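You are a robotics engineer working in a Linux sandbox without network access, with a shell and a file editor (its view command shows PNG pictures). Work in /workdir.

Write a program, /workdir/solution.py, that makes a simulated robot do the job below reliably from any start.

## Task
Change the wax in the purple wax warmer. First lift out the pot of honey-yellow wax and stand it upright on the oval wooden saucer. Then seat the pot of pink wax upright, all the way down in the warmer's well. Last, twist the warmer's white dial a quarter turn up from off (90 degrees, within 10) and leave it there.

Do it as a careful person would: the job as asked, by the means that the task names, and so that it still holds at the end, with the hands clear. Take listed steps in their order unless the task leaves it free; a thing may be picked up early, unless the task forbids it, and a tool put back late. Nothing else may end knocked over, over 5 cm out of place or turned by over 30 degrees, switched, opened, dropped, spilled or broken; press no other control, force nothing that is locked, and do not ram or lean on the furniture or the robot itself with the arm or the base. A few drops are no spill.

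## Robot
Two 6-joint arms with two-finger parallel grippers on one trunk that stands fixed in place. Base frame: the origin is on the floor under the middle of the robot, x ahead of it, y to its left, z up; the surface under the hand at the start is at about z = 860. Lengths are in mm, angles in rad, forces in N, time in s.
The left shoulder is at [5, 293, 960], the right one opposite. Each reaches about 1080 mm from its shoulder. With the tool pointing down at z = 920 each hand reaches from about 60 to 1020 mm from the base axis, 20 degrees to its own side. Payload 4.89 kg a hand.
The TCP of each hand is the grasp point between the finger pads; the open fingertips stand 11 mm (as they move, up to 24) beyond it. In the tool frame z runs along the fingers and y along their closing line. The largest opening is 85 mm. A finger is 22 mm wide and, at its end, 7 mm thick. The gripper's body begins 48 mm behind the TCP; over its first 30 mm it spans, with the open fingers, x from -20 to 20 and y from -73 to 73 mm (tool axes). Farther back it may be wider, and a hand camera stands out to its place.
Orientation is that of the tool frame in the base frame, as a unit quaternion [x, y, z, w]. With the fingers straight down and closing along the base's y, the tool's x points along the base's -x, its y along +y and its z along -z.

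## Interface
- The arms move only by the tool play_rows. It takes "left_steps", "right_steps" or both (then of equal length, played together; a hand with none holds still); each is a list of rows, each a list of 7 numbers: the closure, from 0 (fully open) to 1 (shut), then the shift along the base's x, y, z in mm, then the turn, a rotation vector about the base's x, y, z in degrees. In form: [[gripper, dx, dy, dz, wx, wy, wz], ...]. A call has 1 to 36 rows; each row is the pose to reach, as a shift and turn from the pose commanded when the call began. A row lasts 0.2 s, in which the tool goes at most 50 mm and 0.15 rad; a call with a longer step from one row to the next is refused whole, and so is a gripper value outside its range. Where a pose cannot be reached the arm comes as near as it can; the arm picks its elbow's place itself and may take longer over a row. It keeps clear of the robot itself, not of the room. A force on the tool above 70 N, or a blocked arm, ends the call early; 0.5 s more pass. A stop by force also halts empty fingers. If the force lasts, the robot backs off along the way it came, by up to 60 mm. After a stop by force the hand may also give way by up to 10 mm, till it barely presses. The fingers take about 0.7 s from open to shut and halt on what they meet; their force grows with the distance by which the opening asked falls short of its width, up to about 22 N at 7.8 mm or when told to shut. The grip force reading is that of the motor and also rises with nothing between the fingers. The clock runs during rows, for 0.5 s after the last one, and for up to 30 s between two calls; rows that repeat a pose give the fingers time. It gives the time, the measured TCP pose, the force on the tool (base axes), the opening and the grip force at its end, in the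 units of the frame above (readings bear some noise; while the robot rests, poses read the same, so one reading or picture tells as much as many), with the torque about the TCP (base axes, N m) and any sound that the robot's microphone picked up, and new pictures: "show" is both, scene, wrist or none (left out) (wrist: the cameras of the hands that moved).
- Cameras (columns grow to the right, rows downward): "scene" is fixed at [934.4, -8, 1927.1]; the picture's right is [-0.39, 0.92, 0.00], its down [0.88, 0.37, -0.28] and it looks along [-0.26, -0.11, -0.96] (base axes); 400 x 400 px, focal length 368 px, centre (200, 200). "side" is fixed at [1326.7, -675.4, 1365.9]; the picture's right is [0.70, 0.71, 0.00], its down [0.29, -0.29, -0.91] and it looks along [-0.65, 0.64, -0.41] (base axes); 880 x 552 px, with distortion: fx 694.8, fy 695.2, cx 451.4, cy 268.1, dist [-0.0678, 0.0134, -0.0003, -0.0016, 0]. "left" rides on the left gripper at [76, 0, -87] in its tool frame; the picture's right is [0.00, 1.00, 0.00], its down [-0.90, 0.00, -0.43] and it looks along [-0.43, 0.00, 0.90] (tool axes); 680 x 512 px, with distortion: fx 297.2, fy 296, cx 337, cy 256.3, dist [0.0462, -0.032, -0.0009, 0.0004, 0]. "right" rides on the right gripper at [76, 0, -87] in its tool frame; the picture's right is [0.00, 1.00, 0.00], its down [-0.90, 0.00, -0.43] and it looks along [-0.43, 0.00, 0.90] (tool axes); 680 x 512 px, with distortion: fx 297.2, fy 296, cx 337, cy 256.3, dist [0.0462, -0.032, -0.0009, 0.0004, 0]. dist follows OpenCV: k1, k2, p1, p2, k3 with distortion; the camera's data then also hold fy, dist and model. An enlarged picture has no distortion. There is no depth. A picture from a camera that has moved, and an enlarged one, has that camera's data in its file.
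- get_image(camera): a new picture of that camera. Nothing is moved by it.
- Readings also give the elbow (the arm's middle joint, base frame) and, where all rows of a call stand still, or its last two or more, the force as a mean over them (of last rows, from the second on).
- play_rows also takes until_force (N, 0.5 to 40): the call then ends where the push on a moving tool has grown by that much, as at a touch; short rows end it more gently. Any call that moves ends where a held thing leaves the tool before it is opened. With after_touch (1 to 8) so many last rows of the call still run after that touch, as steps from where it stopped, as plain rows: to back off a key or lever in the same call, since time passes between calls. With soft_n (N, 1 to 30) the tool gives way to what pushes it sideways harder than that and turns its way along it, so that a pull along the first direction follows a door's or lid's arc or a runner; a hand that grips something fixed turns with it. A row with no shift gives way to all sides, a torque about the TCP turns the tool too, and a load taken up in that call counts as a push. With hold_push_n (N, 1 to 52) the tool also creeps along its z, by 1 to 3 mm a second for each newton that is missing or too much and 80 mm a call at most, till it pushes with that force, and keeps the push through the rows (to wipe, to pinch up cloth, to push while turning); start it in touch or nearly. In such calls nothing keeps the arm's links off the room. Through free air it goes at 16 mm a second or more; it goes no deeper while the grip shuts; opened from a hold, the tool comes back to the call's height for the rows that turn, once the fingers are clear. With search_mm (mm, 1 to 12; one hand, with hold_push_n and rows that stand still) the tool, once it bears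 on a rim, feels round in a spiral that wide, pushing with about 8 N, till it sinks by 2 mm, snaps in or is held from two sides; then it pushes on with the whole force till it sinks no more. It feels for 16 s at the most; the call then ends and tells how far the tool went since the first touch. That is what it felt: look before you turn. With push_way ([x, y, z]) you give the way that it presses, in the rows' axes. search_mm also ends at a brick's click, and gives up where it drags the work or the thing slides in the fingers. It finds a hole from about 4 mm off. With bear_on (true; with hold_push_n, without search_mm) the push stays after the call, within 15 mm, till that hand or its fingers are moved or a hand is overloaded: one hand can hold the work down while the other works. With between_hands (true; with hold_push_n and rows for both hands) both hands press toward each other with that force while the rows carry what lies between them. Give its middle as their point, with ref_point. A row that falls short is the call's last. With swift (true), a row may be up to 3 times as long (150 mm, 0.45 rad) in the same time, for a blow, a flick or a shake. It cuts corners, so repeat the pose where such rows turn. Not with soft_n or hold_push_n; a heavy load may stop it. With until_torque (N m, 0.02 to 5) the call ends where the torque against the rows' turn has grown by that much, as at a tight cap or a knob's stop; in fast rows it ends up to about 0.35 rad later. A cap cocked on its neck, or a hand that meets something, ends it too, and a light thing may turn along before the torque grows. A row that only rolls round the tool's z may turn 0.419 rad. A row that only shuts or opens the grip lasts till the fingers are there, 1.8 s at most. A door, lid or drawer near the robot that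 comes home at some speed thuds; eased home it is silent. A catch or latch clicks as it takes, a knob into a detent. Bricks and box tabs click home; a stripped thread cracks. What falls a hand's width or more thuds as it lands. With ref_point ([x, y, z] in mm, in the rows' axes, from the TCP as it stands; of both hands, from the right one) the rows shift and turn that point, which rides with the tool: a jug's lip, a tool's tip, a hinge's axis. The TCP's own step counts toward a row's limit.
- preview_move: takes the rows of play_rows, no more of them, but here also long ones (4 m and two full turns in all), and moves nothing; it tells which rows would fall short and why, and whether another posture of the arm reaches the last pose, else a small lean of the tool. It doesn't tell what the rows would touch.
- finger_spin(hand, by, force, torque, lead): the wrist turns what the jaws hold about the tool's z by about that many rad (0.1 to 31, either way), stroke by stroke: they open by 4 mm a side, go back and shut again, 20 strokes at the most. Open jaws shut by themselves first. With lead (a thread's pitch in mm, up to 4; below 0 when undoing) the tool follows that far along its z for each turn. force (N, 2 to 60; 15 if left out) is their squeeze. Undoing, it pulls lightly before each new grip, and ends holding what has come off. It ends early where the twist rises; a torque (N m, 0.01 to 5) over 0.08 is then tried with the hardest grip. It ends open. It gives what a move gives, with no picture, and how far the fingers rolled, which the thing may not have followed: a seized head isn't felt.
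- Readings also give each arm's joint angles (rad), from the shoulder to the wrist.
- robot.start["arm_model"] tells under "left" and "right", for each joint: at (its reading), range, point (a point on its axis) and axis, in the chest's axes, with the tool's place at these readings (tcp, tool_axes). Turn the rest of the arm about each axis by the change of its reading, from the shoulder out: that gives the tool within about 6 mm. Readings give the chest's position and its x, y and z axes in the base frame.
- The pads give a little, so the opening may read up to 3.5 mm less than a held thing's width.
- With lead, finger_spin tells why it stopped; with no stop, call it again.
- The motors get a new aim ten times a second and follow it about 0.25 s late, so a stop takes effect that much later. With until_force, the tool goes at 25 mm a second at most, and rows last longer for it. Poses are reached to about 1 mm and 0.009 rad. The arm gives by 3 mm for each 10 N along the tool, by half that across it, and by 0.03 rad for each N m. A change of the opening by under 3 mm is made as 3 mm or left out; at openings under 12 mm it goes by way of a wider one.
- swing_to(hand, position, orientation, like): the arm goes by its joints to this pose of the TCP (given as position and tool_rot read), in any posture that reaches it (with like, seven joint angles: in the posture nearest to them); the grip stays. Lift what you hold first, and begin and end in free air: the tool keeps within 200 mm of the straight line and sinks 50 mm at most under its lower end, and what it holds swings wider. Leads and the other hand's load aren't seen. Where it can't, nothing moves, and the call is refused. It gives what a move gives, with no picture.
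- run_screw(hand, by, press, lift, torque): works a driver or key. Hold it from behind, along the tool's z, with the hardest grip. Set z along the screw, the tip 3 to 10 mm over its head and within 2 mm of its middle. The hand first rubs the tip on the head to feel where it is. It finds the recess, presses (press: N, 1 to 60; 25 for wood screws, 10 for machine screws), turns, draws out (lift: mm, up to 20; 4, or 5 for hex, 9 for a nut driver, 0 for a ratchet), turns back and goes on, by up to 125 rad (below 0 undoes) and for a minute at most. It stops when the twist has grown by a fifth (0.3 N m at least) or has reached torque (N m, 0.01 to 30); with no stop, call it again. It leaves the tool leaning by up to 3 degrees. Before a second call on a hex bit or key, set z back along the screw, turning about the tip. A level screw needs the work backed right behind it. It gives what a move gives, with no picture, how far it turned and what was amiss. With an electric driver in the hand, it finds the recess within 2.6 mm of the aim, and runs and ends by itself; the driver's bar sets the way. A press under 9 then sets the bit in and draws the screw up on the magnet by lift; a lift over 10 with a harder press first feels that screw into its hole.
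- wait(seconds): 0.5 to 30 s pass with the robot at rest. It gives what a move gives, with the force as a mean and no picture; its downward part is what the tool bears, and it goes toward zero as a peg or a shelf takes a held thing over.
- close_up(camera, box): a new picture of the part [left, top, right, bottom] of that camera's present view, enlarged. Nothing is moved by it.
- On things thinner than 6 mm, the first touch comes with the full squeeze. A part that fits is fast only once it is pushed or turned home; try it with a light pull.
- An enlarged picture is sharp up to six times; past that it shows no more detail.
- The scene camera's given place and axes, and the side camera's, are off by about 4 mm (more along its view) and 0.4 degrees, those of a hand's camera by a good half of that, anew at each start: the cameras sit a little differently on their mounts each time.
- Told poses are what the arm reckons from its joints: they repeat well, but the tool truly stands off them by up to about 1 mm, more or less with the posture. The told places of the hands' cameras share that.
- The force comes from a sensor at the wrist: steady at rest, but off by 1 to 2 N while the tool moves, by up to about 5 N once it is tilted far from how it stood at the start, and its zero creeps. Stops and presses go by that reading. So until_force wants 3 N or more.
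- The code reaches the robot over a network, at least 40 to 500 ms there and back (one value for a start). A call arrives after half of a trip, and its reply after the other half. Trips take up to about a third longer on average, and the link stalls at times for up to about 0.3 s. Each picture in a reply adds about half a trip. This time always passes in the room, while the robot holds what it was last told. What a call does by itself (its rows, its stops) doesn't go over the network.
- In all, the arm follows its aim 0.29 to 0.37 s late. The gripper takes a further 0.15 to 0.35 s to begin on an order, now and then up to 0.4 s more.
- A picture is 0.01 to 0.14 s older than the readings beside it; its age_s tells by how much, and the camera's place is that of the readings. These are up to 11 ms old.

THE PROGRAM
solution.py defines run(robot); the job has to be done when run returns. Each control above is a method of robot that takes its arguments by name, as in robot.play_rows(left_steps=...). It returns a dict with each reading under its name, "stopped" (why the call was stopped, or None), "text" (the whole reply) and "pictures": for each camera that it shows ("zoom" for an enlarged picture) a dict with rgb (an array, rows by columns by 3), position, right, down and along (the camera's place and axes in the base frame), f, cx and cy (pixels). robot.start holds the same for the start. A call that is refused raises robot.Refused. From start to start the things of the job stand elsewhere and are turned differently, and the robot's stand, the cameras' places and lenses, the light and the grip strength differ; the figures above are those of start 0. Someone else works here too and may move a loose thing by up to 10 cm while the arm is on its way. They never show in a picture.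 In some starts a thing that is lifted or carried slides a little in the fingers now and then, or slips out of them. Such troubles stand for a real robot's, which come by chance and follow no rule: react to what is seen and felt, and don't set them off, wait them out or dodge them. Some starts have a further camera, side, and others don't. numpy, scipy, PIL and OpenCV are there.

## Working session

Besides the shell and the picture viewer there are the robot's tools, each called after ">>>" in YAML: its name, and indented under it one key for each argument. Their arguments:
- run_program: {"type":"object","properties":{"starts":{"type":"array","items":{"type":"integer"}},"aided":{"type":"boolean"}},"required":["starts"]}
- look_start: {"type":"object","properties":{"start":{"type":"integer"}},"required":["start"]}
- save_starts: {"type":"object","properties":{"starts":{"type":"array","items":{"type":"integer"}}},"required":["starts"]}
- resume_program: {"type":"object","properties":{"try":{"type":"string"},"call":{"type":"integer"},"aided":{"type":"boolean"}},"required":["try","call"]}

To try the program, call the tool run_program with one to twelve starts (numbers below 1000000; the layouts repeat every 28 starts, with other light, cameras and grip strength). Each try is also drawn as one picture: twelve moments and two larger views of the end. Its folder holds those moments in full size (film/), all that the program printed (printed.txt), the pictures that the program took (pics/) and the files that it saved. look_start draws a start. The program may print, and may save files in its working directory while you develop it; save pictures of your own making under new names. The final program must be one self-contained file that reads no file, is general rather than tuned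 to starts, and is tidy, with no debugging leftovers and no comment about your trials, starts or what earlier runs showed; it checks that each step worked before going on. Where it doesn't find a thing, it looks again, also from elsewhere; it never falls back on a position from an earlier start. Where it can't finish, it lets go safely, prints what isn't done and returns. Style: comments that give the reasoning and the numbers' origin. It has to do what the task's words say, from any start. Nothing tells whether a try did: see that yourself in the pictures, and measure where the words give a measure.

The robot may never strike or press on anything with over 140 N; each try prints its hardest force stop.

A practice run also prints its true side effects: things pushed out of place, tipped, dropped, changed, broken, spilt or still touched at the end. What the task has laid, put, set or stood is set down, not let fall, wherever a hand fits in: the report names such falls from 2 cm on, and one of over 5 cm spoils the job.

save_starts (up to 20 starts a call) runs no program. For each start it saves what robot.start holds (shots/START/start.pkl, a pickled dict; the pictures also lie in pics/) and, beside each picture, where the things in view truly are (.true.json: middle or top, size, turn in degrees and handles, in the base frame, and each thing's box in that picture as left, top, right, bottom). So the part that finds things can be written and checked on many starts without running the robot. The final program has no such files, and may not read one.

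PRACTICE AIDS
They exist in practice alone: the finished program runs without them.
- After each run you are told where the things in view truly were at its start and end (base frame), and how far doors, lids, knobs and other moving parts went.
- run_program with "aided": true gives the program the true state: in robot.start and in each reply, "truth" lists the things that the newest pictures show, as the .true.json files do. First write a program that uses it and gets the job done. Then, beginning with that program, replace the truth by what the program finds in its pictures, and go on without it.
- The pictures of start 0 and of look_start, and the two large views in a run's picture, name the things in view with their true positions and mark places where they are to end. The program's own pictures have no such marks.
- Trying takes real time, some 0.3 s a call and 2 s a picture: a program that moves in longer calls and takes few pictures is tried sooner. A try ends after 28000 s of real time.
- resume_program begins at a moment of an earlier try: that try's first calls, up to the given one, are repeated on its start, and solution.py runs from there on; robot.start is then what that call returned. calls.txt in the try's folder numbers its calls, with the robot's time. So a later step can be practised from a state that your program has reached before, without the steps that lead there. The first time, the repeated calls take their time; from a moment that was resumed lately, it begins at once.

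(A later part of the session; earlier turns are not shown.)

View /tmp/a.png

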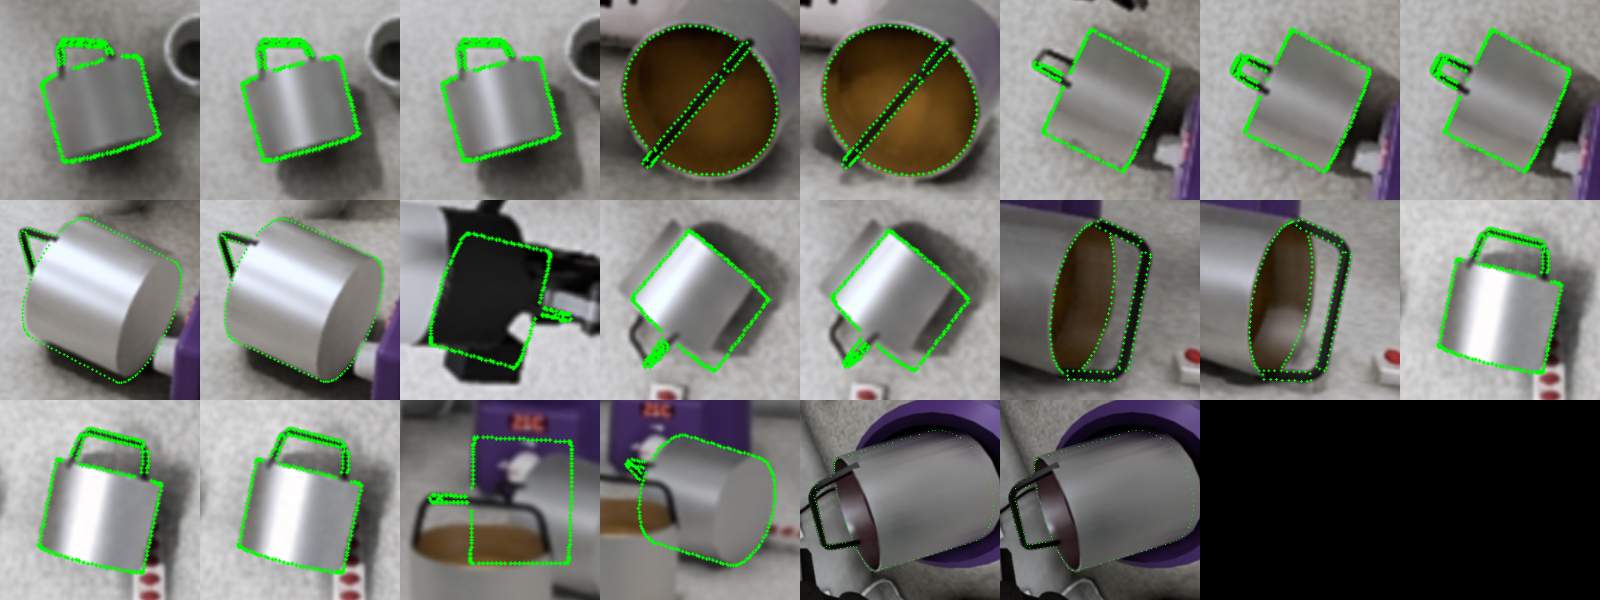

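```bash
cd /workdir; wc -l src/*; cat src/1_basics.py src/2_vision.py
```

```text
  147 src/1_basics.py
  329 src/2_vision.py
  170 src/3_room.py
  166 src/4_plan.py
   67 src/5_hand.py
   86 src/6_watch.py
  302 src/7_job.py
 1267 total
"""Change the wax: honey pot out of the warmer and on to the saucer, pink pot into the well, dial a quarter turn up.

The things are found by their colour, and placed by fitting their known outlines to the edges in a picture: first
from the scene camera, then from the hand's camera just before each grasp and each set-down. One arm does all the
work. It takes the pots by their bails with slanting fingers, as the warmer stands under a shelf and near the end
of its reach, and it carries them low, so that a pot that slips has not far to fall.

Lengths are in mm and angles in rad. Poses are 4 x 4 matrices in the base frame. A thing's frame has its origin
under the thing's middle and z up; a pot's x runs along its bail, the warmer's y from its dial to the wall.
"""
import copy
import itertools
from collections import namedtuple

import cv2
import numpy as np
from scipy.spatial.transform import Rotation

rad = np.radians
UP = np.array([0.0, 0.0, 1.0])

# From the description of the robot.
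COUNTER = 860.0
WIDE_OPEN = 85.0
FINGERTIP, FINGER_WIDTH, FINGER_THICKNESS = 24.0, 22.0, 7.0

# Sizes of the things, measured in the hand camera's pictures.
POT_RADIUS, POT_RIM, POT_HEIGHT = 49.0, 76.0, 109.0
BAR = np.array([0.0, 0.0, 106.0])               # the middle of the bail's straight top
WARMER_RADIUS, WARMER_TOP = 73.5, 105.0
PANEL_FACE, DIAL_FACE, DIAL_HEIGHT = -84.0, -103.5, 38.0
SEATS = {'warmer': 34.0, 'saucer': 9.0}         # how high above the counter a pot stands in or on them
LEANING = rad(4)                                # a smaller tilt can't be told from upright in a picture
POTS = ('honey', 'pink')
TITLES = {'honey': 'pot of honey wax', 'pink': 'pot of pink wax', 'warmer': 'warmer', 'saucer': 'saucer'}


class Setback(Exception):
    """A step went wrong in a way that a new attempt may mend."""


class Trouble(Exception):
    """The job can't be taken further."""


# ---------------------------------------------------------------------------------------------------- geometry

def unit(v):
    return v / (np.linalg.norm(v, axis=-1, keepdims=True) + 1e-12)


def heading(angle):
    return np.array([np.cos(angle), np.sin(angle), 0.0])


def bearing(v):
    return np.arctan2(v[1], v[0])


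def pose(position, y, z):
    """A pose from its place and its y and z axes."""
    T = np.eye(4)
    T[:3] = np.column_stack([np.cross(y, z), y, z, position])
    return T


def standing(x, y, z, yaw):
    """The pose of an upright thing."""
    return pose([x, y, z], heading(yaw + np.pi / 2), UP)


def place(T, points):
    """Points of the frame T, in the base frame."""
    return np.asarray(points, float) @ T[:3, :3].T + T[:3, 3]


def shifted(T, shift):
    T = T.copy()
    T[:3, 3] += shift
    return T


def backed(T, distance):
    """A tool pose drawn back along its fingers."""
    return shifted(T, -distance * T[:3, 2])


def raised_to(T, height):
    return shifted(T, (height - T[2, 3]) * UP)


def turned(T, rotation_vector, point):
    """The pose T turned about a line through point."""
    M = np.eye(4)
    M[:3, :3] = Rotation.from_rotvec(rotation_vector).as_matrix()
    M[:3, 3] = point - M[:3, :3] @ point
    return M @ T


def tilt(T):
    return np.arccos(np.clip(T[2, 2], -1, 1))


def righted(T, point):
    """The pose T set upright by the shortest turn about a point of its own."""
    return turned(T, tilt(T) * unit(np.cross(T[:3, 2], UP)), place(T, point))


def gap(A, B):
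    """Distance and angle between two poses."""
    cosine = (np.trace(B[:3, :3] @ A[:3, :3].T) - 1) / 2
    return np.linalg.norm(B[:3, 3] - A[:3, 3]), np.arccos(np.clip(cosine, -1, 1))


def apart(A, B):
    """The level distance between two poses."""
    return np.linalg.norm(B[:2, 3] - A[:2, 3])


def between(A, B, shares):
    """Poses at the given shares of the straight way from A to B."""
    turn = Rotation.from_matrix(B[:3, :3] @ A[:3, :3].T).as_rotvec()
    T = np.tile(np.eye(4), (len(shares), 1, 1))
    T[:, :3, :3] = Rotation.from_rotvec(np.outer(shares, turn)).as_matrix() @ A[:3, :3]
    T[:, :3, 3] = A[:3, 3] + np.outer(shares, B[:3, 3] - A[:3, 3])
    return T


def along(*poses):
    """Poses on the way through the given ones, close enough together to check the way for room."""
    way = [poses[0][None]]
    for A, B in zip(poses, poses[1:]):
        distance, angle = gap(A, B)
        count = int(np.ceil(max(distance / 30, angle / 0.15, 1)))
        way.append(between(A, B, np.arange(1, count + 1) / count))
    return np.concatenate(way)


def ring(radius, z, count=32):
    angles = np.arange(count) * 2 * np.pi / count
    return np.column_stack([radius * np.cos(angles), radius * np.sin(angles), np.full(count, float(z))])


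def block(x0, x1, y0, y1, z0, z1):
    return np.array(list(itertools.product((x0, x1), (y0, y1), (z0, z1))), float)


# ------------------------------------------------------------------------------------------------------ seeing

def sample(image, uv):
    return cv2.remap(image, uv.astype(np.float32), None, cv2.INTER_LINEAR, borderMode=cv2.BORDER_REPLICATE)


class View:
    """A picture without distortion or colour cast, its camera, and the shades in which the things stand out.

    camera_shift corrects the camera's told place; in_front holds convex parts that are right before the lens.
    """

    def __init__(self, picture, camera_shift=0.0, in_front=()):
        self.in_front = list(in_front)
        self.eye = np.array(picture['position'], float) + camera_shift
        self.axes = np.array([picture[axis] for axis in ('right', 'down', 'along')], float)
        self.focal = np.array([picture['f'], picture.get('fy', picture['f'])], float)
        self.centre = np.array([picture['cx'], picture['cy']]) - 0.5        # OpenCV counts from a pixel's middle
        rgb = np.ascontiguousarray(picture['rgb'], np.uint8)
        self.size = np.array(rgb.shape[1::-1])
        if picture.get('dist') is not None:
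            lens = np.vstack([np.column_stack([np.diag(self.focal), self.centre]), [0, 0, 1]])
            maps = cv2.initUndistortRectifyMap(lens, np.array(picture['dist'], float), None, lens,
                                               rgb.shape[1::-1], cv2.CV_32FC1)
            rgb = cv2.remap(rgb, *maps, cv2.INTER_LINEAR, borderMode=cv2.BORDER_REPLICATE)
        rgb = cv2.GaussianBlur(rgb.astype(np.float32), (0, 0), 0.6)
        # Counter, wall and floor are grey, so the nearly grey pixels show the colour cast.
        some = rgb[::6, ::6].reshape(-1, 3) + 1
        grey = some[(some.min(1) > 0.7 * some.max(1)) & (some.min(1) > 50)]
        if len(grey) > 100:
            rgb *= np.median(grey.mean(1, keepdims=True) / grey, axis=0)
        self.hsv = cv2.cvtColor(rgb, cv2.COLOR_RGB2HSV)
        # Each shade is high on its part and lower around it, by about 1 at a clear edge. Logarithms and ratios make
        # that hold in any light; the 25 keeps the grain of dark pixels down.
        r, g, b = cv2.split(rgb)
        low, high = np.minimum(np.minimum(r, g), b) + 25, np.maximum(np.maximum(r, g), b) + 25
        self.shades = {
            'white': 2 * np.log(low), 'metal': 5 * np.log(low), 'wax': -2 * np.log(low), 'black': -2 * np.log(high),
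            'purple': 5 * (b - g) / high, 'lining': 5 * (np.minimum(g, r) - b) / high, 'wood': 5 * (r - b) / high,
            'red': 5 * (r - np.maximum(g, b)) / high,
        }

    def depth(self, P):
        return (P - self.eye) @ self.axes[2]

    def pixels(self, P):
        Q = (P - self.eye) @ self.axes.T
        return self.centre + self.focal * Q[..., :2] / np.maximum(Q[..., 2:], 1)

    def shows(self, P):
        uv = self.pixels(P)
        return np.all((uv >= 2) & (uv < self.size - 3), axis=-1) & (self.depth(P) > 30)

    def sample(self, image, P):
        return sample(image, self.pixels(P))


def wire(a, b):
    """A straight piece of the bail, which lies in the pot's xz plane."""
    a, b, y = np.array(a, float), np.array(b, float), np.array([0.0, 1.0, 0.0])
    section = ring(2.6, 0, 8)[:, :2] @ np.array([unit(np.cross(b - a, y)), y])
    return np.vstack([a + section, b + section])


def dial_ring(radius, y):
    return ring(radius, y, 16)[:, [0, 2, 1]] + DIAL_HEIGHT * UP


# A shape is a set of convex parts: their corner points, their shade, and the parts that hide or join their outline.
# The measures are those at which the outlines lie best on close pictures of the things.
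Part = namedtuple('Part', 'points shade neighbours', defaults=((),))
BAIL = {
    'bar': Part(wire(BAR - (35, 0, 0), BAR + (35, 0, 0)), 'black'),
    'leg': Part(wire((-47, 0, POT_RIM), (-41, 0, 101)), 'black'),
    'other leg': Part(wire((47, 0, POT_RIM), (41, 0, 101)), 'black'),
}
POT_TOP = {**BAIL, 'mouth': Part(ring(47, POT_RIM), 'wax', tuple(BAIL))}
WHOLE_POT = {**POT_TOP, 'collar': Part(ring(52, POT_RIM - 2), None),
             'body': Part(np.vstack([ring(47, 2), ring(48.6, POT_RIM - 4)]), 'metal', ('collar',))}
POT_FROM_BEHIND = {**{name: part._replace(neighbours=('body',)) for name, part in BAIL.items()},
                   'body': Part(np.vstack([ring(47, 2), ring(48.6, POT_RIM)]), 'metal', ('leg', 'other leg'))}
WARMER_FRONT = {
    'body': Part(np.vstack([ring(WARMER_RADIUS, 4), ring(69.5, 99.5), ring(61.5, WARMER_TOP)]), 'purple',
                 ('panel', 'dial')),
    'panel': Part(block(-42, 42, -82.7, -55, 11.5, 88.5), 'purple', ('body', 'dial')),
    'dial': Part(np.vstack([dial_ring(13.7, PANEL_FACE - 0.5), dial_ring(12, DIAL_FACE + 0.5)]), 'white'),
}
SHAPES = {
    'honey': POT_TOP, 'pink': POT_TOP,
    'warmer': {**WARMER_FRONT, 'well': Part(ring(52, 99), 'lining')},
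    'saucer': {'top': Part(ring(1, 10, 64) * (67, 47, 1), 'wood')},
}
OPEN_FINGERS = {
    **{('finger', s): Part(block(11, 11, s * 44.1, s * 49.4, -27, -4), 'white') for s in (-1, 1)},
    **{('pad', s): Part(np.vstack([block(11, 11, s * 42.5, s * 44.1, -26, 7),
                                   block(-10.2, -10.2, s * 42.5, s * 44.1, -26, 10.5)]), 'black') for s in (-1, 1)},
}

# How far a fit may move a thing from its guess: mm along, and rad about, the base's x, y and z.
STANDING = np.array([20, 20, 1, 0.004, 0.004, 0.5])
FREE = np.array([20, 20, 20, 0.15, 0.15, 0.2])

# The share of its outline that a thing has on edges of the picture. Look-alikes get about half at the most.
FOUND, SURE = 0.5, 0.7
Sighting = namedtuple('Sighting', 'pose score')


def best_of(sightings):
    return max(sightings, key=lambda sighting: sighting.score, default=Sighting(None, 0.0))


def hull(view, P):
    """Those of a convex part's points that make its outline in the picture, in their order."""
    return P[cv2.convexHull(view.pixels(P).astype(np.float32), returnPoints=False)[:, 0]]


def within(uv, corners, grown):
    """Which pixels lie in the convex polygon, grown by so many pixels."""
    outward = unit((np.roll(corners, -1, axis=0) - corners)[:, ::-1] * (1, -1))
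    return np.all(uv @ outward.T - np.sum(corners * outward, 1) < grown, axis=1)


def outline(view, shape, T, covers):
    """For each visible part: its shade, points 3.5 mm apart on its outline, and their outward way in the picture."""
    hulls = {name: hull(view, place(T, part.points)) for name, part in shape.items()}
    edges = []
    for name, part in shape.items():
        corners = hulls[name]
        sides = np.roll(corners, -1, axis=0) - corners
        ends = np.r_[0, np.cumsum(np.linalg.norm(sides, axis=1))]
        marks = np.arange(1.75, ends[-1], 3.5)
        k = np.searchsorted(ends, marks) - 1
        P = corners[k] + unit(sides[k]) * (marks - ends[k])[:, None]
        uv, seen = view.pixels(P), view.shows(P)
        outward = unit((view.pixels(P + unit(sides[k])) - uv)[:, ::-1] * (1, -1))
        for other in part.neighbours:
            seen &= ~within(uv, view.pixels(hulls[other]), 1.5)
        for cover in covers:
            seen &= ~within(uv, cover, 3)
        if part.shade and seen.any():
            edges.append((part.shade, P[seen], outward[seen]))
    return edges


def nearest_edges(view, shade, P, outward, reach):
    """How far outside each point the picture's best edge within reach lies (pixels), and its strength (0 to 1)."""
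    step = max(0.5, reach / 12)
    count = np.ceil(reach / step) + 2
    offsets = np.arange(-count, count + 1) * step
    profile = sample(view.shades[shade], view.pixels(P)[:, None] + outward[:, None] * offsets[:, None])
    drop = profile[:, :-4] + profile[:, 1:-3] - profile[:, 3:-1] - profile[:, 4:]
    if shade == 'metal':        # it can be lighter or darker than what is behind it
        drop = np.abs(drop)
    offsets = offsets[2:-2]
    appeal = np.sqrt(np.maximum(drop, 0)) * (1 - 0.5 * (offsets / offsets[-1]) ** 2)
    best = np.argmax(appeal[:, 1:-1], axis=1) + 1
    before, peak, after = (drop[np.arange(len(P)), best + k] for k in (-1, 0, 1))
    vertex = np.clip((after - before) / np.maximum(4 * peak - 2 * before - 2 * after, 1e-6), -1, 1)
    return offsets[best] + step * vertex, np.clip(peak, 0, 1)


def fit(view, shape, guess, covers, leeway, doubt):
    """The pose within about leeway mm of guess at which the shape's outline lies on the picture's edges."""
    T, moved = guess, np.zeros(6)
    middle = np.vstack([part.points for part in shape.values()]).mean(0)
    distance = view.depth(place(T, middle))
    if distance < 50:
        return Sighting(T, 0.0)
    scale = view.focal[0] / distance
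    # Gauss-Newton steps, with the edges looked for ever nearer and stray ones weighed down.
    for reach in np.maximum(scale * np.array([leeway, leeway, leeway / 2, leeway / 4, 1.5, 1.5, 1.5]), 2.5):
        edges = outline(view, shape, T, covers)
        if sum(len(P) for _, P, _ in edges) < 25:
            return Sighting(T, 0.0)
        P, outward = (np.vstack([edge[k] for edge in edges]) for k in (1, 2))
        offset, strength = np.hstack([nearest_edges(view, *edge, reach) for edge in edges])
        flat = (view.pixels(P) - view.centre) / view.focal
        pull = np.column_stack([outward, -np.sum(outward * flat, 1)]) @ view.axes
        pull *= view.focal[0] / view.depth(P)[:, None]
        pivot = place(T, middle)
        slopes, step = np.hstack([pull, np.cross(P - pivot, pull)]), np.zeros(6)
        for softness in (reach, reach / 2, reach / 4):
            weighted = slopes.T * 0.2 * strength ** 2 / (1 + ((offset - slopes @ step) / softness) ** 2) ** 2
            step = np.linalg.solve(weighted @ slopes + np.diag(doubt ** -2.0), weighted @ offset - moved / doubt ** 2)
        T = shifted(turned(T, step[3:], pivot), step[:3])
        moved += step
    on_edge = np.abs(offset - slopes @ step) < max(1.0, 0.8 * scale)
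    return Sighting(T, np.mean(on_edge * np.minimum(2 * strength, 1)))


def track(view, shape, guess, covers, doubt=STANDING):
    """The best fit from guess and from places around it, for a thing that is known to within some 25 mm."""
    best = fit(view, shape, guess, covers, 6, doubt)
    for radius in (10, 22):
        if best.score < 0.85:
            best = best_of([best, *(fit(view, shape, shifted(guess, shift), covers, 9, doubt)
                                    for shift in ring(radius, 0, 6))])
    return best


# Hue and its spread (degrees), least and most saturation, and the height and area of the coloured patch.
COLOURS = {
    'honey': (33, 9, 0.55, 1.0, POT_RIM, 6900),
    'pink': (346, 12, 0.24, 0.65, POT_RIM, 6900),
    'warmer': (265, 18, 0.2, 1.0, 80, 20000),
    'saucer': (39, 10, 0.16, 0.55, SEATS['saucer'], 9900),
}


def coloured(view, name):
    """Marks the pixels that have a thing's colour."""
    hue, spread, palest, richest = COLOURS[name][:4]
    h, s, v = cv2.split(view.hsv)
    return np.float32((np.abs((h - hue + 180) % 360 - 180) < spread) & (s > palest) & (s < richest) & (v > 20))


def spots(view, name, floor):
    """Poses on the level floor, the likeliest first, under patches that have a thing's colour and about its size."""
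    height, area = COLOURS[name][4:]
    # A plan, in cells of 4 mm, of all that the arms can reach.
    cell, corner = 4.0, np.array([100.0, -1200.0, floor + height])
    grid = corner + cell * np.stack(np.meshgrid(np.arange(330), np.arange(600), 0), axis=-1)[:, :, 0]
    plan = np.uint8((view.sample(coloured(view, name), grid) > 0.5) & view.shows(grid))
    plan = cv2.morphologyEx(plan, cv2.MORPH_OPEN, np.ones((2, 2), np.uint8), anchor=(0, 0))
    plan = cv2.morphologyEx(plan, cv2.MORPH_CLOSE, np.ones((5, 5), np.uint8))       # bridges the bail
    found = []
    for contour in cv2.findContours(plan, cv2.RETR_EXTERNAL, cv2.CHAIN_APPROX_SIMPLE)[0]:
        m = cv2.moments(cv2.convexHull(contour))
        share = m['m00'] * cell ** 2 / area
        if 0.2 < share < 3:
            x, y = corner[:2] + cell * np.array([m['m10'], m['m01']]) / m['m00']
            found.append((abs(np.log(share)), standing(x, y, floor, 0)))
    return [T for _, T in sorted(found, key=lambda spot: spot[0])[:3]]


def search(view, shape, guesses, covers, doubt=STANDING):
    """The best fit at the given places, whatever the heading. Pots and saucer look the same turned half round."""
    turns, leeway = (range(0, 360, 20), 16) if 'dial' in shape else (range(0, 180, 20), 10)
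    return best_of(fit(view, shape, turned(T, rad(angle) * T[:3, 2], T[:3, 3]), covers, leeway, doubt)
                   for T in guesses for angle in turns)


def changed(view, earlier):
    """Marks the pixels of a fixed camera that have become lighter or darker than the picture as a whole."""
    difference = cv2.GaussianBlur(view.shades['white'] - earlier.shades['white'], (0, 0), 1)
    return np.minimum(cv2.blur(np.abs(difference - np.median(difference)), (5, 5)) / 0.25, 1)


def fallen_pot(view, likely, middle, radius, leans):
    """The best sighting of a pot that doesn't stand on a floor, with its bar within radius of the point middle.

    likely marks the pixels that may belong to the pot, and leans lists its possible tilts in degrees, each with the
    height above the counter that the bar then has. Fits start where the bail would cover thin dark lines.
    """
    scale = view.focal[0] / max(view.depth(middle), 100)
    thin = cv2.morphologyEx(view.shades['black'], cv2.MORPH_TOPHAT, np.ones((2 * int(6 * scale) + 3,) * 2, np.uint8))
    thin = np.sqrt(cv2.GaussianBlur(np.minimum(thin, 1.5), (0, 0), 2 * scale))
    bail = np.array([share * part.points[:8].mean(0) + (1 - share) * part.points[8:].mean(0)
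                     for part in BAIL.values() for share in (0.1, 0.5, 0.9)])
    inside = np.vstack([ring(30, POT_RIM - 8, 4), ring(20, POT_RIM - 20, 3)])
    steps = np.arange(-radius, radius + 1, 5.0)
    grid = np.array([(middle[0] + x, middle[1] + y, 0) for x in steps for y in steps if np.hypot(x, y) <= radius])
    grid = grid[:, None]
    guesses = []
    for (lean, height), direction, yaw in itertools.product(leans, rad(range(0, 360, 20)), rad(range(0, 180, 20))):
        if lean or not direction:
            bar = (COUNTER + height) * UP
            T = turned(standing(*(bar - BAR), direction + yaw), rad(lean) * heading(direction), bar)
            match = (view.sample(thin, grid + place(T, bail)).mean(1)
                     * view.sample(likely, grid + place(T, inside)).mean(1) ** 2)
            guesses.append((match.max(), shifted(T, grid[match.argmax(), 0])))
    guesses = [T for _, T in sorted(guesses, key=lambda guess: -guess[0])[:100]]
    return best_of(fit(view, pot_shape(view, T), T, silhouettes(view), 8, FREE)
                   for T in guesses if view.shows(place(T, WHOLE_POT['body'].points)).mean() > 0.9)


def pot_shape(view, T):
    """What shows of a pot at the pose T."""
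    return POT_TOP if unit(view.eye - place(T, POT_RIM * UP)) @ T[:3, 2] > 0.3 else POT_FROM_BEHIND


def hand_parts(T, opening):
    """The palm and the fingers as convex parts, for what they hide from the hand's camera."""
    half = opening / 2
    tip = FINGERTIP + 1 - 13 * (opening / WIDE_OPEN) ** 3       # the fingers swing back as they open
    parts = [block(-38, 38, -42, 42, -80, -66)]
    for s in (-1, 1):
        parts += [block(-12, 12, s * half, s * (half + 9), tip - 40, tip),
                  block(-8, 8, s * half, s * (half + 16), tip - 40, tip - 8),
                  np.vstack([block(-15, 15, s * half, s * (half + 28), tip - 60, tip - 46),
                             block(-20, 20, s * 10, s * 62, -75, -66)])]
    return [place(T, part) for part in parts]


def pot_parts(T, lowest):
    """What a pot hides, as convex parts; below the height lowest it is itself hidden."""
    body = place(T, np.vstack([ring(POT_RADIUS, 0), ring(POT_RADIUS + 1, POT_RIM)]))
    body[:, 2] = np.maximum(body[:, 2], lowest)
    return [body, *(place(T, part.points) for part in BAIL.values())]


def silhouettes(view, parts=()):
    """The outlines in the picture of the given parts and of what is right before the lens."""
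    return [view.pixels(hull(view, part)) for part in [*view.in_front, *parts] if view.depth(part).max() > 30]


def mount_error(view, tool):
    """How far the hand's camera sits from its told place (tool axes), going by where it sees the open fingers."""
    doubt = np.array([5, 5, 5, 1e-4, 1e-4, 1e-4])
    T, score = best_of(fit(view, OPEN_FINGERS, shifted(tool, tool[:3, :3] @ shift), [], 2, doubt)
                       for shift in itertools.product((-3, 0, 3), repeat=3))
    return (tool - T)[:3, 3] @ tool[:3, :3] if score > SURE else np.zeros(3)


def dial_reading(view, warmer):
    """The angle of the dial's red mark, from the warmer's left (off) through straight up; None if it isn't seen."""
    left, up = np.meshgrid(*[np.arange(-13, 13.1, 0.25)] * 2)
    face = place(warmer, np.stack([-left, np.full_like(left, DIAL_FACE), DIAL_HEIGHT + up], axis=-1))
    red = view.sample(view.shades['red'], face) * (np.hypot(left, up) < 13)
    # The mark is a bar of 9 by 2 mm. Its direction doesn't depend on just where the dial's middle is.
    weight = np.maximum(red - red.max() / 2, 0).ravel()
    if red.max() < 0.3 or not view.shows(face).all():
        return None
    points = np.array([left.ravel(), up.ravel()])
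    middle = np.average(points, axis=1, weights=weight)
    (short, long), axes = np.linalg.eigh(np.cov(points, aweights=weight))
    if long < 4 * short or abs(middle @ axes[:, 0]) > 3:
        return None
    return bearing(axes[:, 1] * np.sign(middle @ axes[:, 1]))
```

```bash
cd /workdir; cat src/3_room.py src/4_plan.py
```

```text
# ------------------------------------------------------------------------------------------------ arm and room

def hand_balls(opening):
    """The gripper as balls (x, y, z, radius) in the tool frame: its body, the camera, and the two fingers."""
    balls = [(0, 0, z, 42) for z in (-222, -190, -160, -130, -100)]
    balls += [(82, 0, -98, 30), (55, 0, -115, 15), (-48, 0, -115, 22)]
    half = opening / 2
    for s, x in itertools.product((-1, 1), (-7, 7)):
        balls += [(x, s * (half + 4), z, 5) for z in (-8, 6, 19)]
        balls += [(x, s * y, z, radius) for y, z, radius in (
            (half + 11, -20, 10), (half + 23, -29, 10), (half / 2 + 42, -48, 10), (58, -70, 12), (25, -60, 20))]
    return np.array(balls, float)


class Arm:
    """Where an arm's links are for a tool pose, with elbow and wrist folded the way they are at the start."""

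    WRIST_LINK, TOOL_LENGTH = 100.0, 242.0      # between the arm model's last joints, and from there to the TCP

    def __init__(self, start, side):
        model = start['arm_model'][side]
        point = np.array(model['point']) + start['chest position']
        normal = np.array(model['axis'][1])
        self.shoulder = point[0]
        self.offset = (point[5] - point[0]) @ normal
        self.upper, self.fore = (np.linalg.norm(np.cross(link, normal))
                                 for link in (point[3] - point[1], point[4] - point[3]))
        self.roll_limit = model['range'][6][1]

    def plane(self, T):
        """For tool poses T: the wrist's centre, the normal of the arm's upright plane, and the last joint's angle."""
        centre = T[:, :3, 3] - self.TOOL_LENGTH * T[:, :3, 2]
        flat = centre[:, :2] - self.shoulder[:2]
        pan = bearing(flat.T) - np.arcsin(np.clip(self.offset / np.linalg.norm(flat, axis=1), -1, 1))
        normal = np.column_stack([-np.sin(pan), np.cos(pan), np.zeros(len(T))])
        roll = np.arctan2(np.sum(normal * T[:, :3, 0], 1), np.sum(normal * T[:, :3, 1], 1))
        return centre, normal, roll

    def posture(self, T, opening):
        """For tool poses T: the centres of balls that enclose arm and hand, their radii, and the spare reach."""
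        centre, normal, roll = self.plane(T)
        out, inward, fingers = np.cross(normal, UP), np.sign(self.offset) * normal, T[:, :3, 2]
        link = unit(np.cross(fingers, normal))
        wrist = centre - self.WRIST_LINK * link - self.offset * normal
        ahead, above = np.sum((wrist - self.shoulder) * out, 1), wrist[:, 2] - self.shoulder[2]
        span = np.hypot(ahead, above)
        lean = np.arctan2(ahead, above) - np.arccos(np.clip(
            (self.upper ** 2 + span ** 2 - self.fore ** 2) / (2 * self.upper * span), -1, 1))
        elbow = self.shoulder + self.upper * (np.sin(lean)[:, None] * out + np.cos(lean)[:, None] * UP)
        # Besides the stretched arm, the folded arm, the last joint's stop and the wrist's singular pose set
        # limits; the factors turn each into something like mm.
        spare = np.min([self.upper + self.fore - span, (ahead - 170) / 2,
                        (self.roll_limit - 0.1 - np.abs(roll)) * 100,
                        (0.9 - np.abs(np.sum(fingers * normal, 1))) * 300], axis=0)
        links = [(self.shoulder + 138 * inward, elbow + 138 * inward, 8, 60),     # ends, number of balls, radius
                 (elbow + 138 * inward, elbow + 20 * inward, 3, 60),
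                 (elbow + 7 * inward, wrist + 7 * inward, 11, 43),
                 (wrist - 13 * inward, wrist + 134 * inward, 5, 44),
                 (wrist + 134 * inward - 12 * link, centre + 12 * link, 4, 44),
                 (centre - 15 * fingers, centre, 2, 44)]
        hand = hand_balls(opening)
        balls = [np.linspace(a, b, count, axis=1) for a, b, count, _ in links]
        balls.append(np.einsum('nij,kj->nki', T[:, :3, :3], hand[:, :3]) + T[:, None, :3, 3])
        radii = [np.full(count, float(radius)) for _, _, count, radius in links] + [hand[:, 3]]
        return np.concatenate(balls, axis=1), np.concatenate(radii), spare

    def sweep(self, A, B):
        """A straight way from A to B on which the last joint turns evenly, so that it stays in its range."""
        roll_a, roll_b = self.plane(np.array([A, B]))[2]
        count = int(np.ceil(max(gap(A, B)[0] / 30, gap(A, B)[1] / 0.12, abs(roll_b - roll_a) / 0.12, 1)))
        shares = np.linspace(0, 1, count + 1)
        T = between(A, B, shares)
        T[:, :3, 2] = fingers = unit(A[:3, 2] + np.outer(shares, B[:3, 2] - A[:3, 2]))
        x = unit(np.cross(self.plane(T)[1], fingers))
        roll = (roll_a + shares * (roll_b - roll_a))[:, None]
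        T[:, :3, 1] = np.cos(roll) * np.cross(fingers, x) - np.sin(roll) * x
        T[:, :3, 0] = np.cross(T[:, :3, 1], fingers)
        return T


# The rest of the workplace as boxes (x0, x1, y0, y1, z0, z1) about the warmer, measured in the scene and side
# cameras' pictures. They only tell where the arm must not go; the things of the job are always looked for.
FITTINGS = {
    'fridge': (-575, -365, -165, 115, 0, 275),
    'steamer': (-280, -160, -115, 90, 0, 225),
    'nail lamp': (125, 335, -85, 85, 0, 105),
    'mirror and bottles': (380, 900, -230, 180, 0, 340),
    'shelf': (-590, 140, 20, 180, 380, 640),
    'wall': (-2000, 2000, 130, 900, -860, 2000),
    'cup': (-256, -184, -246, -174, 0, 87),
    'jar': (-410, -350, -260, -200, 0, 50),
    'nail strips': (75, 410, -245, -185, 0, 18),
}
COUNTER_BOX = (-610, 900, -550, 180, -860, 0)

# A plan needs the least margin, and more than enough counts for nothing. The hand has to work close to the counter,
# the warmer and the pot that it takes; those are known to a millimetre or two, so room from them counts threefold.
LEAST, ENOUGH, WELL_KNOWN = 3.0, 24.0, 3.0

# A carried pot's foot stays this far above and beside things: a slide in the fingers can let it down by 15 mm.
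CARRY_GAP = 23.0
CARRY_LOW = SEATS['saucer'] + CARRY_GAP


class Solid(namedtuple('Solid', 'frame box radius bore weight', defaults=(0.0, -np.inf, 1.0))):
    """A box in a frame, widened sideways by radius (which makes a can of a line), with a round hole of radius bore."""

    def distance(self, P):
        Q = (P - self.frame[:3, 3]) @ self.frame[:3, :3]
        outside = np.maximum(np.maximum(self.box[0::2] - Q, Q - self.box[1::2]), 0)
        flat = np.hypot(outside[..., 0], outside[..., 1])
        return np.hypot(np.maximum(np.maximum(flat - self.radius, self.bore - flat), 0), outside[..., 2])


class Room:
    """What stands around the working arm, and how much room a pose of it leaves."""

    def __init__(self, things, arm, idle_arm, idle_pose):
        self.things, self.arm = things, arm
        self.frame = things['warmer']
        balls, radii, _ = idle_arm.posture(idle_pose[None], WIDE_OPEN)
        self.idle_balls, self.idle_radii = balls[0, radii >= 10], radii[radii >= 10]

    def without(self, *names):
        """The room with these pots left out, as is right for one that is in the hand."""
        room = copy.copy(self)
        room.things = {name: T for name, T in self.things.items() if name not in names}
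        return room

    def solids(self, taking=None):
        """Everything that stands on the counter; taking names the pot or dial that the fingers may reach into."""
        warmer = self.things['warmer']
        solids = [Solid(self.frame, box) for box in FITTINGS.values()]
        solids.append(Solid(warmer, (0, 0, 0, 0, 0, WARMER_TOP), WARMER_RADIUS, POT_RADIUS, WELL_KNOWN))
        if taking != 'dial':
            solids.append(Solid(warmer, (-42, 42, PANEL_FACE, -60, 0, 89), weight=WELL_KNOWN))
            solids.append(Solid(warmer, (-14, 14, DIAL_FACE, -60, 0, DIAL_HEIGHT + 14), weight=WELL_KNOWN))
        for name, T in self.things.items():
            if name == taking:
                solids.append(Solid(T, (0, 0, 0, 0, 0, POT_RIM), POT_RADIUS, POT_RADIUS - 2, WELL_KNOWN))
                solids += [Solid(T, (x, x, 0, 0, POT_RIM, BAR[2] - 5), 5, weight=WELL_KNOWN) for x in (-44, 44)]
            elif name in POTS:
                solids.append(Solid(T, (0, 0, 0, 0, 0, POT_HEIGHT), POT_RADIUS + 3))
        return solids

    def margin(self, poses, opening, taking=None):
        """For each tool pose, the least of the arm's clearances and its spare reach."""
        balls, radii, spare = self.arm.posture(np.asarray(poses), opening)
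        solids = self.solids(taking) + [Solid(self.frame, COUNTER_BOX, weight=WELL_KNOWN)]
        margins = [solid.weight * (solid.distance(balls) - radii).min(1) for solid in solids]
        large = radii >= 30
        between_arms = (np.linalg.norm(balls[:, large, None] - self.idle_balls, axis=-1)
                        - radii[large, None] - self.idle_radii)
        # The robot keeps its arms some way apart by itself, and would fall short of a pose for that.
        return np.min(margins + [spare + 5, between_arms.min((1, 2)) - 15], axis=0)

    def carry_height(self, P):
        """How high above the counter a pot's foot has to be over the points P of the counter."""
        height = np.full(P.shape[:-1], CARRY_LOW)
        for solid in self.solids():
            near = solid.distance(P) < POT_RADIUS + CARRY_GAP
            height[near] = np.maximum(height[near], solid.box[5] + CARRY_GAP)
        return np.where(Solid(self.things['warmer'], (0,) * 6).distance(P) < POT_RADIUS, WARMER_TOP + CARRY_GAP, height)

    def near_edge(self, P):
        """Whether a pot that fell at the points P could go over the counter's edge."""
        x0, x1, y0, y1 = COUNTER_BOX[:4]
        return Solid(self.frame, (x0, x1, y0 + POT_RADIUS, y1, -1, 1)).distance(P) > 0


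# ---------------------------------------------------------------------------------------------------- planning

# The bar is 6 mm thick and the dial 27. The fingers open no wider than the aim needs, because the lower finger
# has only the 30 mm between bar and rim to work in.
BAIL_OPENING, DIAL_OPENING = 17.0, 46.0

# How the bail is taken: the fingers' slope and compass direction, the side of the camera (1 or -1), and how far at
# most the fingertips reach past the bar.
Style = namedtuple('Style', 'pitch azimuth flip bite')


def bail_grasp(pot, style):
    """The tool pose with the middle of the bar as deep between the pads as it goes with the fingertips above the rim."""
    fingers = np.cos(style.pitch) * heading(style.azimuth) - np.sin(style.pitch) * UP
    T = pose(place(pot, BAR), style.flip * unit(np.cross(pot[:3, 0], fingers)), fingers)
    x, y, z = np.abs(pot[:3, 2] @ T[:3, :3])
    headroom = BAR[2] - POT_RIM - 1.5 - x * FINGER_WIDTH / 2 - y * (BAIL_OPENING / 2 + FINGER_THICKNESS)
    return backed(T, FINGERTIP - min(style.bite, headroom / max(z, 0.01)))


def grip_depth(tool, pot):
    """How far the fingertips reach past the middle of the bar."""
    return FINGERTIP + (tool[:3, 3] - place(pot, BAR)) @ tool[:3, 2]


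def viewpoint(grasp):
    """From where the hand's camera sees a whole pot past the fingers."""
    return shifted(backed(grasp, 115), 25 * UP - 25 * grasp[:3, 0])


def approach(grasp):
    """The poses that the open hand passes on its way to a bail and away from it."""
    return [viewpoint(grasp), backed(grasp, 60), backed(grasp, 30), grasp]


class Carry:
    """The way of a pot from where it is to above the point seat, in a room that no longer counts the pot."""

    def __init__(self, room, pot, seat):
        self.room, self.seat = room, seat
        self.path = self.low_path(place(pot, BAR))
        # A pot that leans is first raised as it is, and then set upright about its bar.
        self.raised = shifted(pot, self.path[0] + BAR - place(pot, BAR))
        self.upright = righted(self.raised, BAR)

    def low_path(self, start):
        """Places of the pot's foot, on the curve that best keeps it low and away from the counter's edge."""
        start, end = (np.array([*point[:2], COUNTER]) for point in (start, self.seat))
        span = np.linalg.norm(end - start)
        bends = (start + end) / 2 + span * np.array(list(itertools.product(*[np.linspace(-1, 1, 17)] * 2, [0])))
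        s = np.linspace(0, 1, 3 + int(span / 18))[:, None]
        curves = (1 - s) ** 2 * start + 2 * s * (1 - s) * bends[:, None] + s ** 2 * end
        needed = self.room.carry_height(curves)
        # A stretch over something tall, or along the edge, counts as about seven times as long.
        toll = 1 + (needed - CARRY_LOW) / 15 + 6 * self.room.near_edge(curves)
        lengths = np.linalg.norm(np.diff(curves, axis=1), axis=-1)
        best = np.argmin(np.sum(lengths * (toll[:, 1:] + toll[:, :-1]), axis=1))
        # The pot rises one place ahead of an obstacle and sinks one place after it. At the end it hovers high
        # enough for the camera to see the saucer under it.
        padded = np.pad(needed[best], 1, mode='edge')
        height = np.max([padded[:-2], padded[1:-1], padded[2:]], axis=0)
        height[-1] = max(height[-1], self.seat[2] - COUNTER + 45)
        return curves[best] + np.outer(height, UP)

    def plan(self, load, to_beat=0.0):
        """The merit and the pot's poses of the best carry for a pot that has the pose load in the tool frame.

        What is free is how far the pot is turned on the way. The merit is the margin, less a little for the turn.
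        """
        best, grip = (to_beat, None), np.linalg.inv(load)
        for spin in rad(sorted(range(-135, 136, 15), key=abs)):
            cost = 1.5 * abs(spin)
            if ENOUGH - cost <= best[0]:
                break
            yaws = bearing(self.upright[:3, 0]) + np.linspace(0, spin, len(self.path))
            margin = min(self.room.margin(approach(standing(*self.seat, yaws[-1]) @ grip), BAIL_OPENING).min(), ENOUGH)
            if margin - cost > best[0]:
                way = np.array([self.raised, *(standing(*point, yaw) for point, yaw in zip(self.path, yaws))])
                margin = min(margin, self.room.margin(way @ grip, 0).min())
                if margin - cost > best[0]:
                    best = (margin - cost, way)
        return best


def plan_grasp(room, name, seat):
    """The style of grasp that leaves the most room from the pick to the release at seat."""
    pot = room.things[name]
    carry = Carry(room.without(name), pot, seat)
    outward = bearing(pot[:3, 3] - room.arm.shoulder)
    # A leaning pot calls for a wider choice. Otherwise the fingers slope by about 40 degrees: flatter, the hand's
    # body comes down on the counter; steeper, the rim keeps the bar from getting deep between the pads.
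    pitches, bites = (range(20, 86, 8), (27, 14)) if tilt(pot) > LEANING else ((35, 38, 42, 48, 56), (27,))
    picks = []
    for pitch, swing, flip, bite in itertools.product(rad(pitches), rad(np.arange(-90, 91, 7.5)), (1, -1), bites):
        style = Style(pitch, outward + swing, flip, bite)
        grasp = bail_grasp(pot, style)
        across = np.linalg.norm(np.cross(grasp[:3, 2], pot[:3, 0]))
        if across > 0.65 and grasp[:3, 2] @ pot[:3, 2] < 0:
            # Best is a deep grip square to the bar, pointing away from the shoulder.
            picks.append((style, grasp, 10 * across + 0.8 * grip_depth(grasp, pot) - abs(swing)))
    if not picks:
        raise Trouble(f'the bail of the {TITLES[name]} cannot be got at')
    styles, grasps, likings = zip(*picks)
    loads = np.linalg.inv(grasps) @ pot
    approaches = room.margin([T for grasp in grasps for T in approach(grasp)], BAIL_OPENING, name)
    lifts = carry.room.margin(carry.raised @ np.linalg.inv(loads), 0)
    margins = np.minimum(np.minimum(approaches.reshape(len(picks), -1).min(1), lifts), ENOUGH)
    best = (-np.inf, None)
    for k in np.argsort(-margins - likings):
        if margins[k] > LEAST and margins[k] + likings[k] > best[0]:
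            merit, way = carry.plan(loads[k], max(best[0] - likings[k], LEAST))
            if way is not None:
                best = (min(merit, margins[k]) + likings[k], styles[k])
    if best[1] is None:
        raise Trouble(f'there is no room to move the {TITLES[name]}')
    return best[1]


def dial_grasp(warmer, lean, roll):
    """The tool pose that holds the dial from the front and above.

    lean is the fingers' angle to the dial's axis and roll the hand's angle about it. The fingertips' near corner
    stays 4 mm off the panel and 5 mm past the axis, so that the pads close on the dial's full width.
    """
    right, axis = warmer[:3, 0], warmer[:3, 1]
    fingers = np.cos(lean) * axis - np.sin(lean) * UP
    toward_panel = np.cos(lean) * UP + np.sin(lean) * axis
    corner = place(warmer, [0, PANEL_FACE - 4, DIAL_HEIGHT - 5])
    T = pose(corner - (FINGERTIP - 1) * fingers - FINGER_WIDTH / 2 * toward_panel, -right, fingers)
    return turned(T, roll * axis, place(warmer, DIAL_HEIGHT * UP))


def plan_stroke(room, wanted):
    """Lean, first roll and angle of a stroke that turns the dial by wanted, or by the largest part of it that has room."""
    warmer, options = room.things['warmer'], []
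    fewest = int(np.ceil(abs(wanted) / rad(52)))        # the slanting hand swings too wide in a longer stroke
    for strokes, lean, middle in itertools.product((fewest, fewest + 1), rad(range(40, 66, 5)), rad(range(-40, 41, 5))):
        angle = wanted / strokes
        poses = [dial_grasp(warmer, lean, middle + share * angle) for share in (-0.5, 0, 0.5)]
        margin = room.margin(poses + [backed(T, 60) for T in poses], DIAL_OPENING, 'dial').min()
        merit = min(margin, ENOUGH) - 6 * abs(lean - rad(55)) - 3 * abs(middle) - 6 * strokes
        options.append((merit, margin, lean, middle - angle / 2, angle))
    _, margin, *stroke = max(options)
    if margin < LEAST:
        raise Trouble('there is no room to turn the dial')
    return stroke


def plan_travel(room, start, end, opening):
    """A free way for the empty hand: straight if there is room, else by way of higher poses farther from the wall."""
    needed = min(ENOUGH, room.margin([start, end], opening).min() - 2)
    best = (-np.inf, None)
    for rise, retreat in sorted(itertools.product((0, 60, 130, 220), (0, 80, 170)), key=sum):
        level = min(start[2, 3], end[2, 3]) + rise
        first, last = (shifted(raised_to(T, max(T[2, 3], level)), -retreat * room.frame[:3, 1]) for T in (start, end))
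        way = np.concatenate([along(start, first), room.arm.sweep(first, last), along(last, end)])
        margin = room.margin(way, opening).min()
        if margin > best[0]:
            best = (margin, way)
        if margin >= needed:
            break
    if best[0] < min(needed, 0):
        raise Trouble('there is no free way for the hand')
    return best[1]
```

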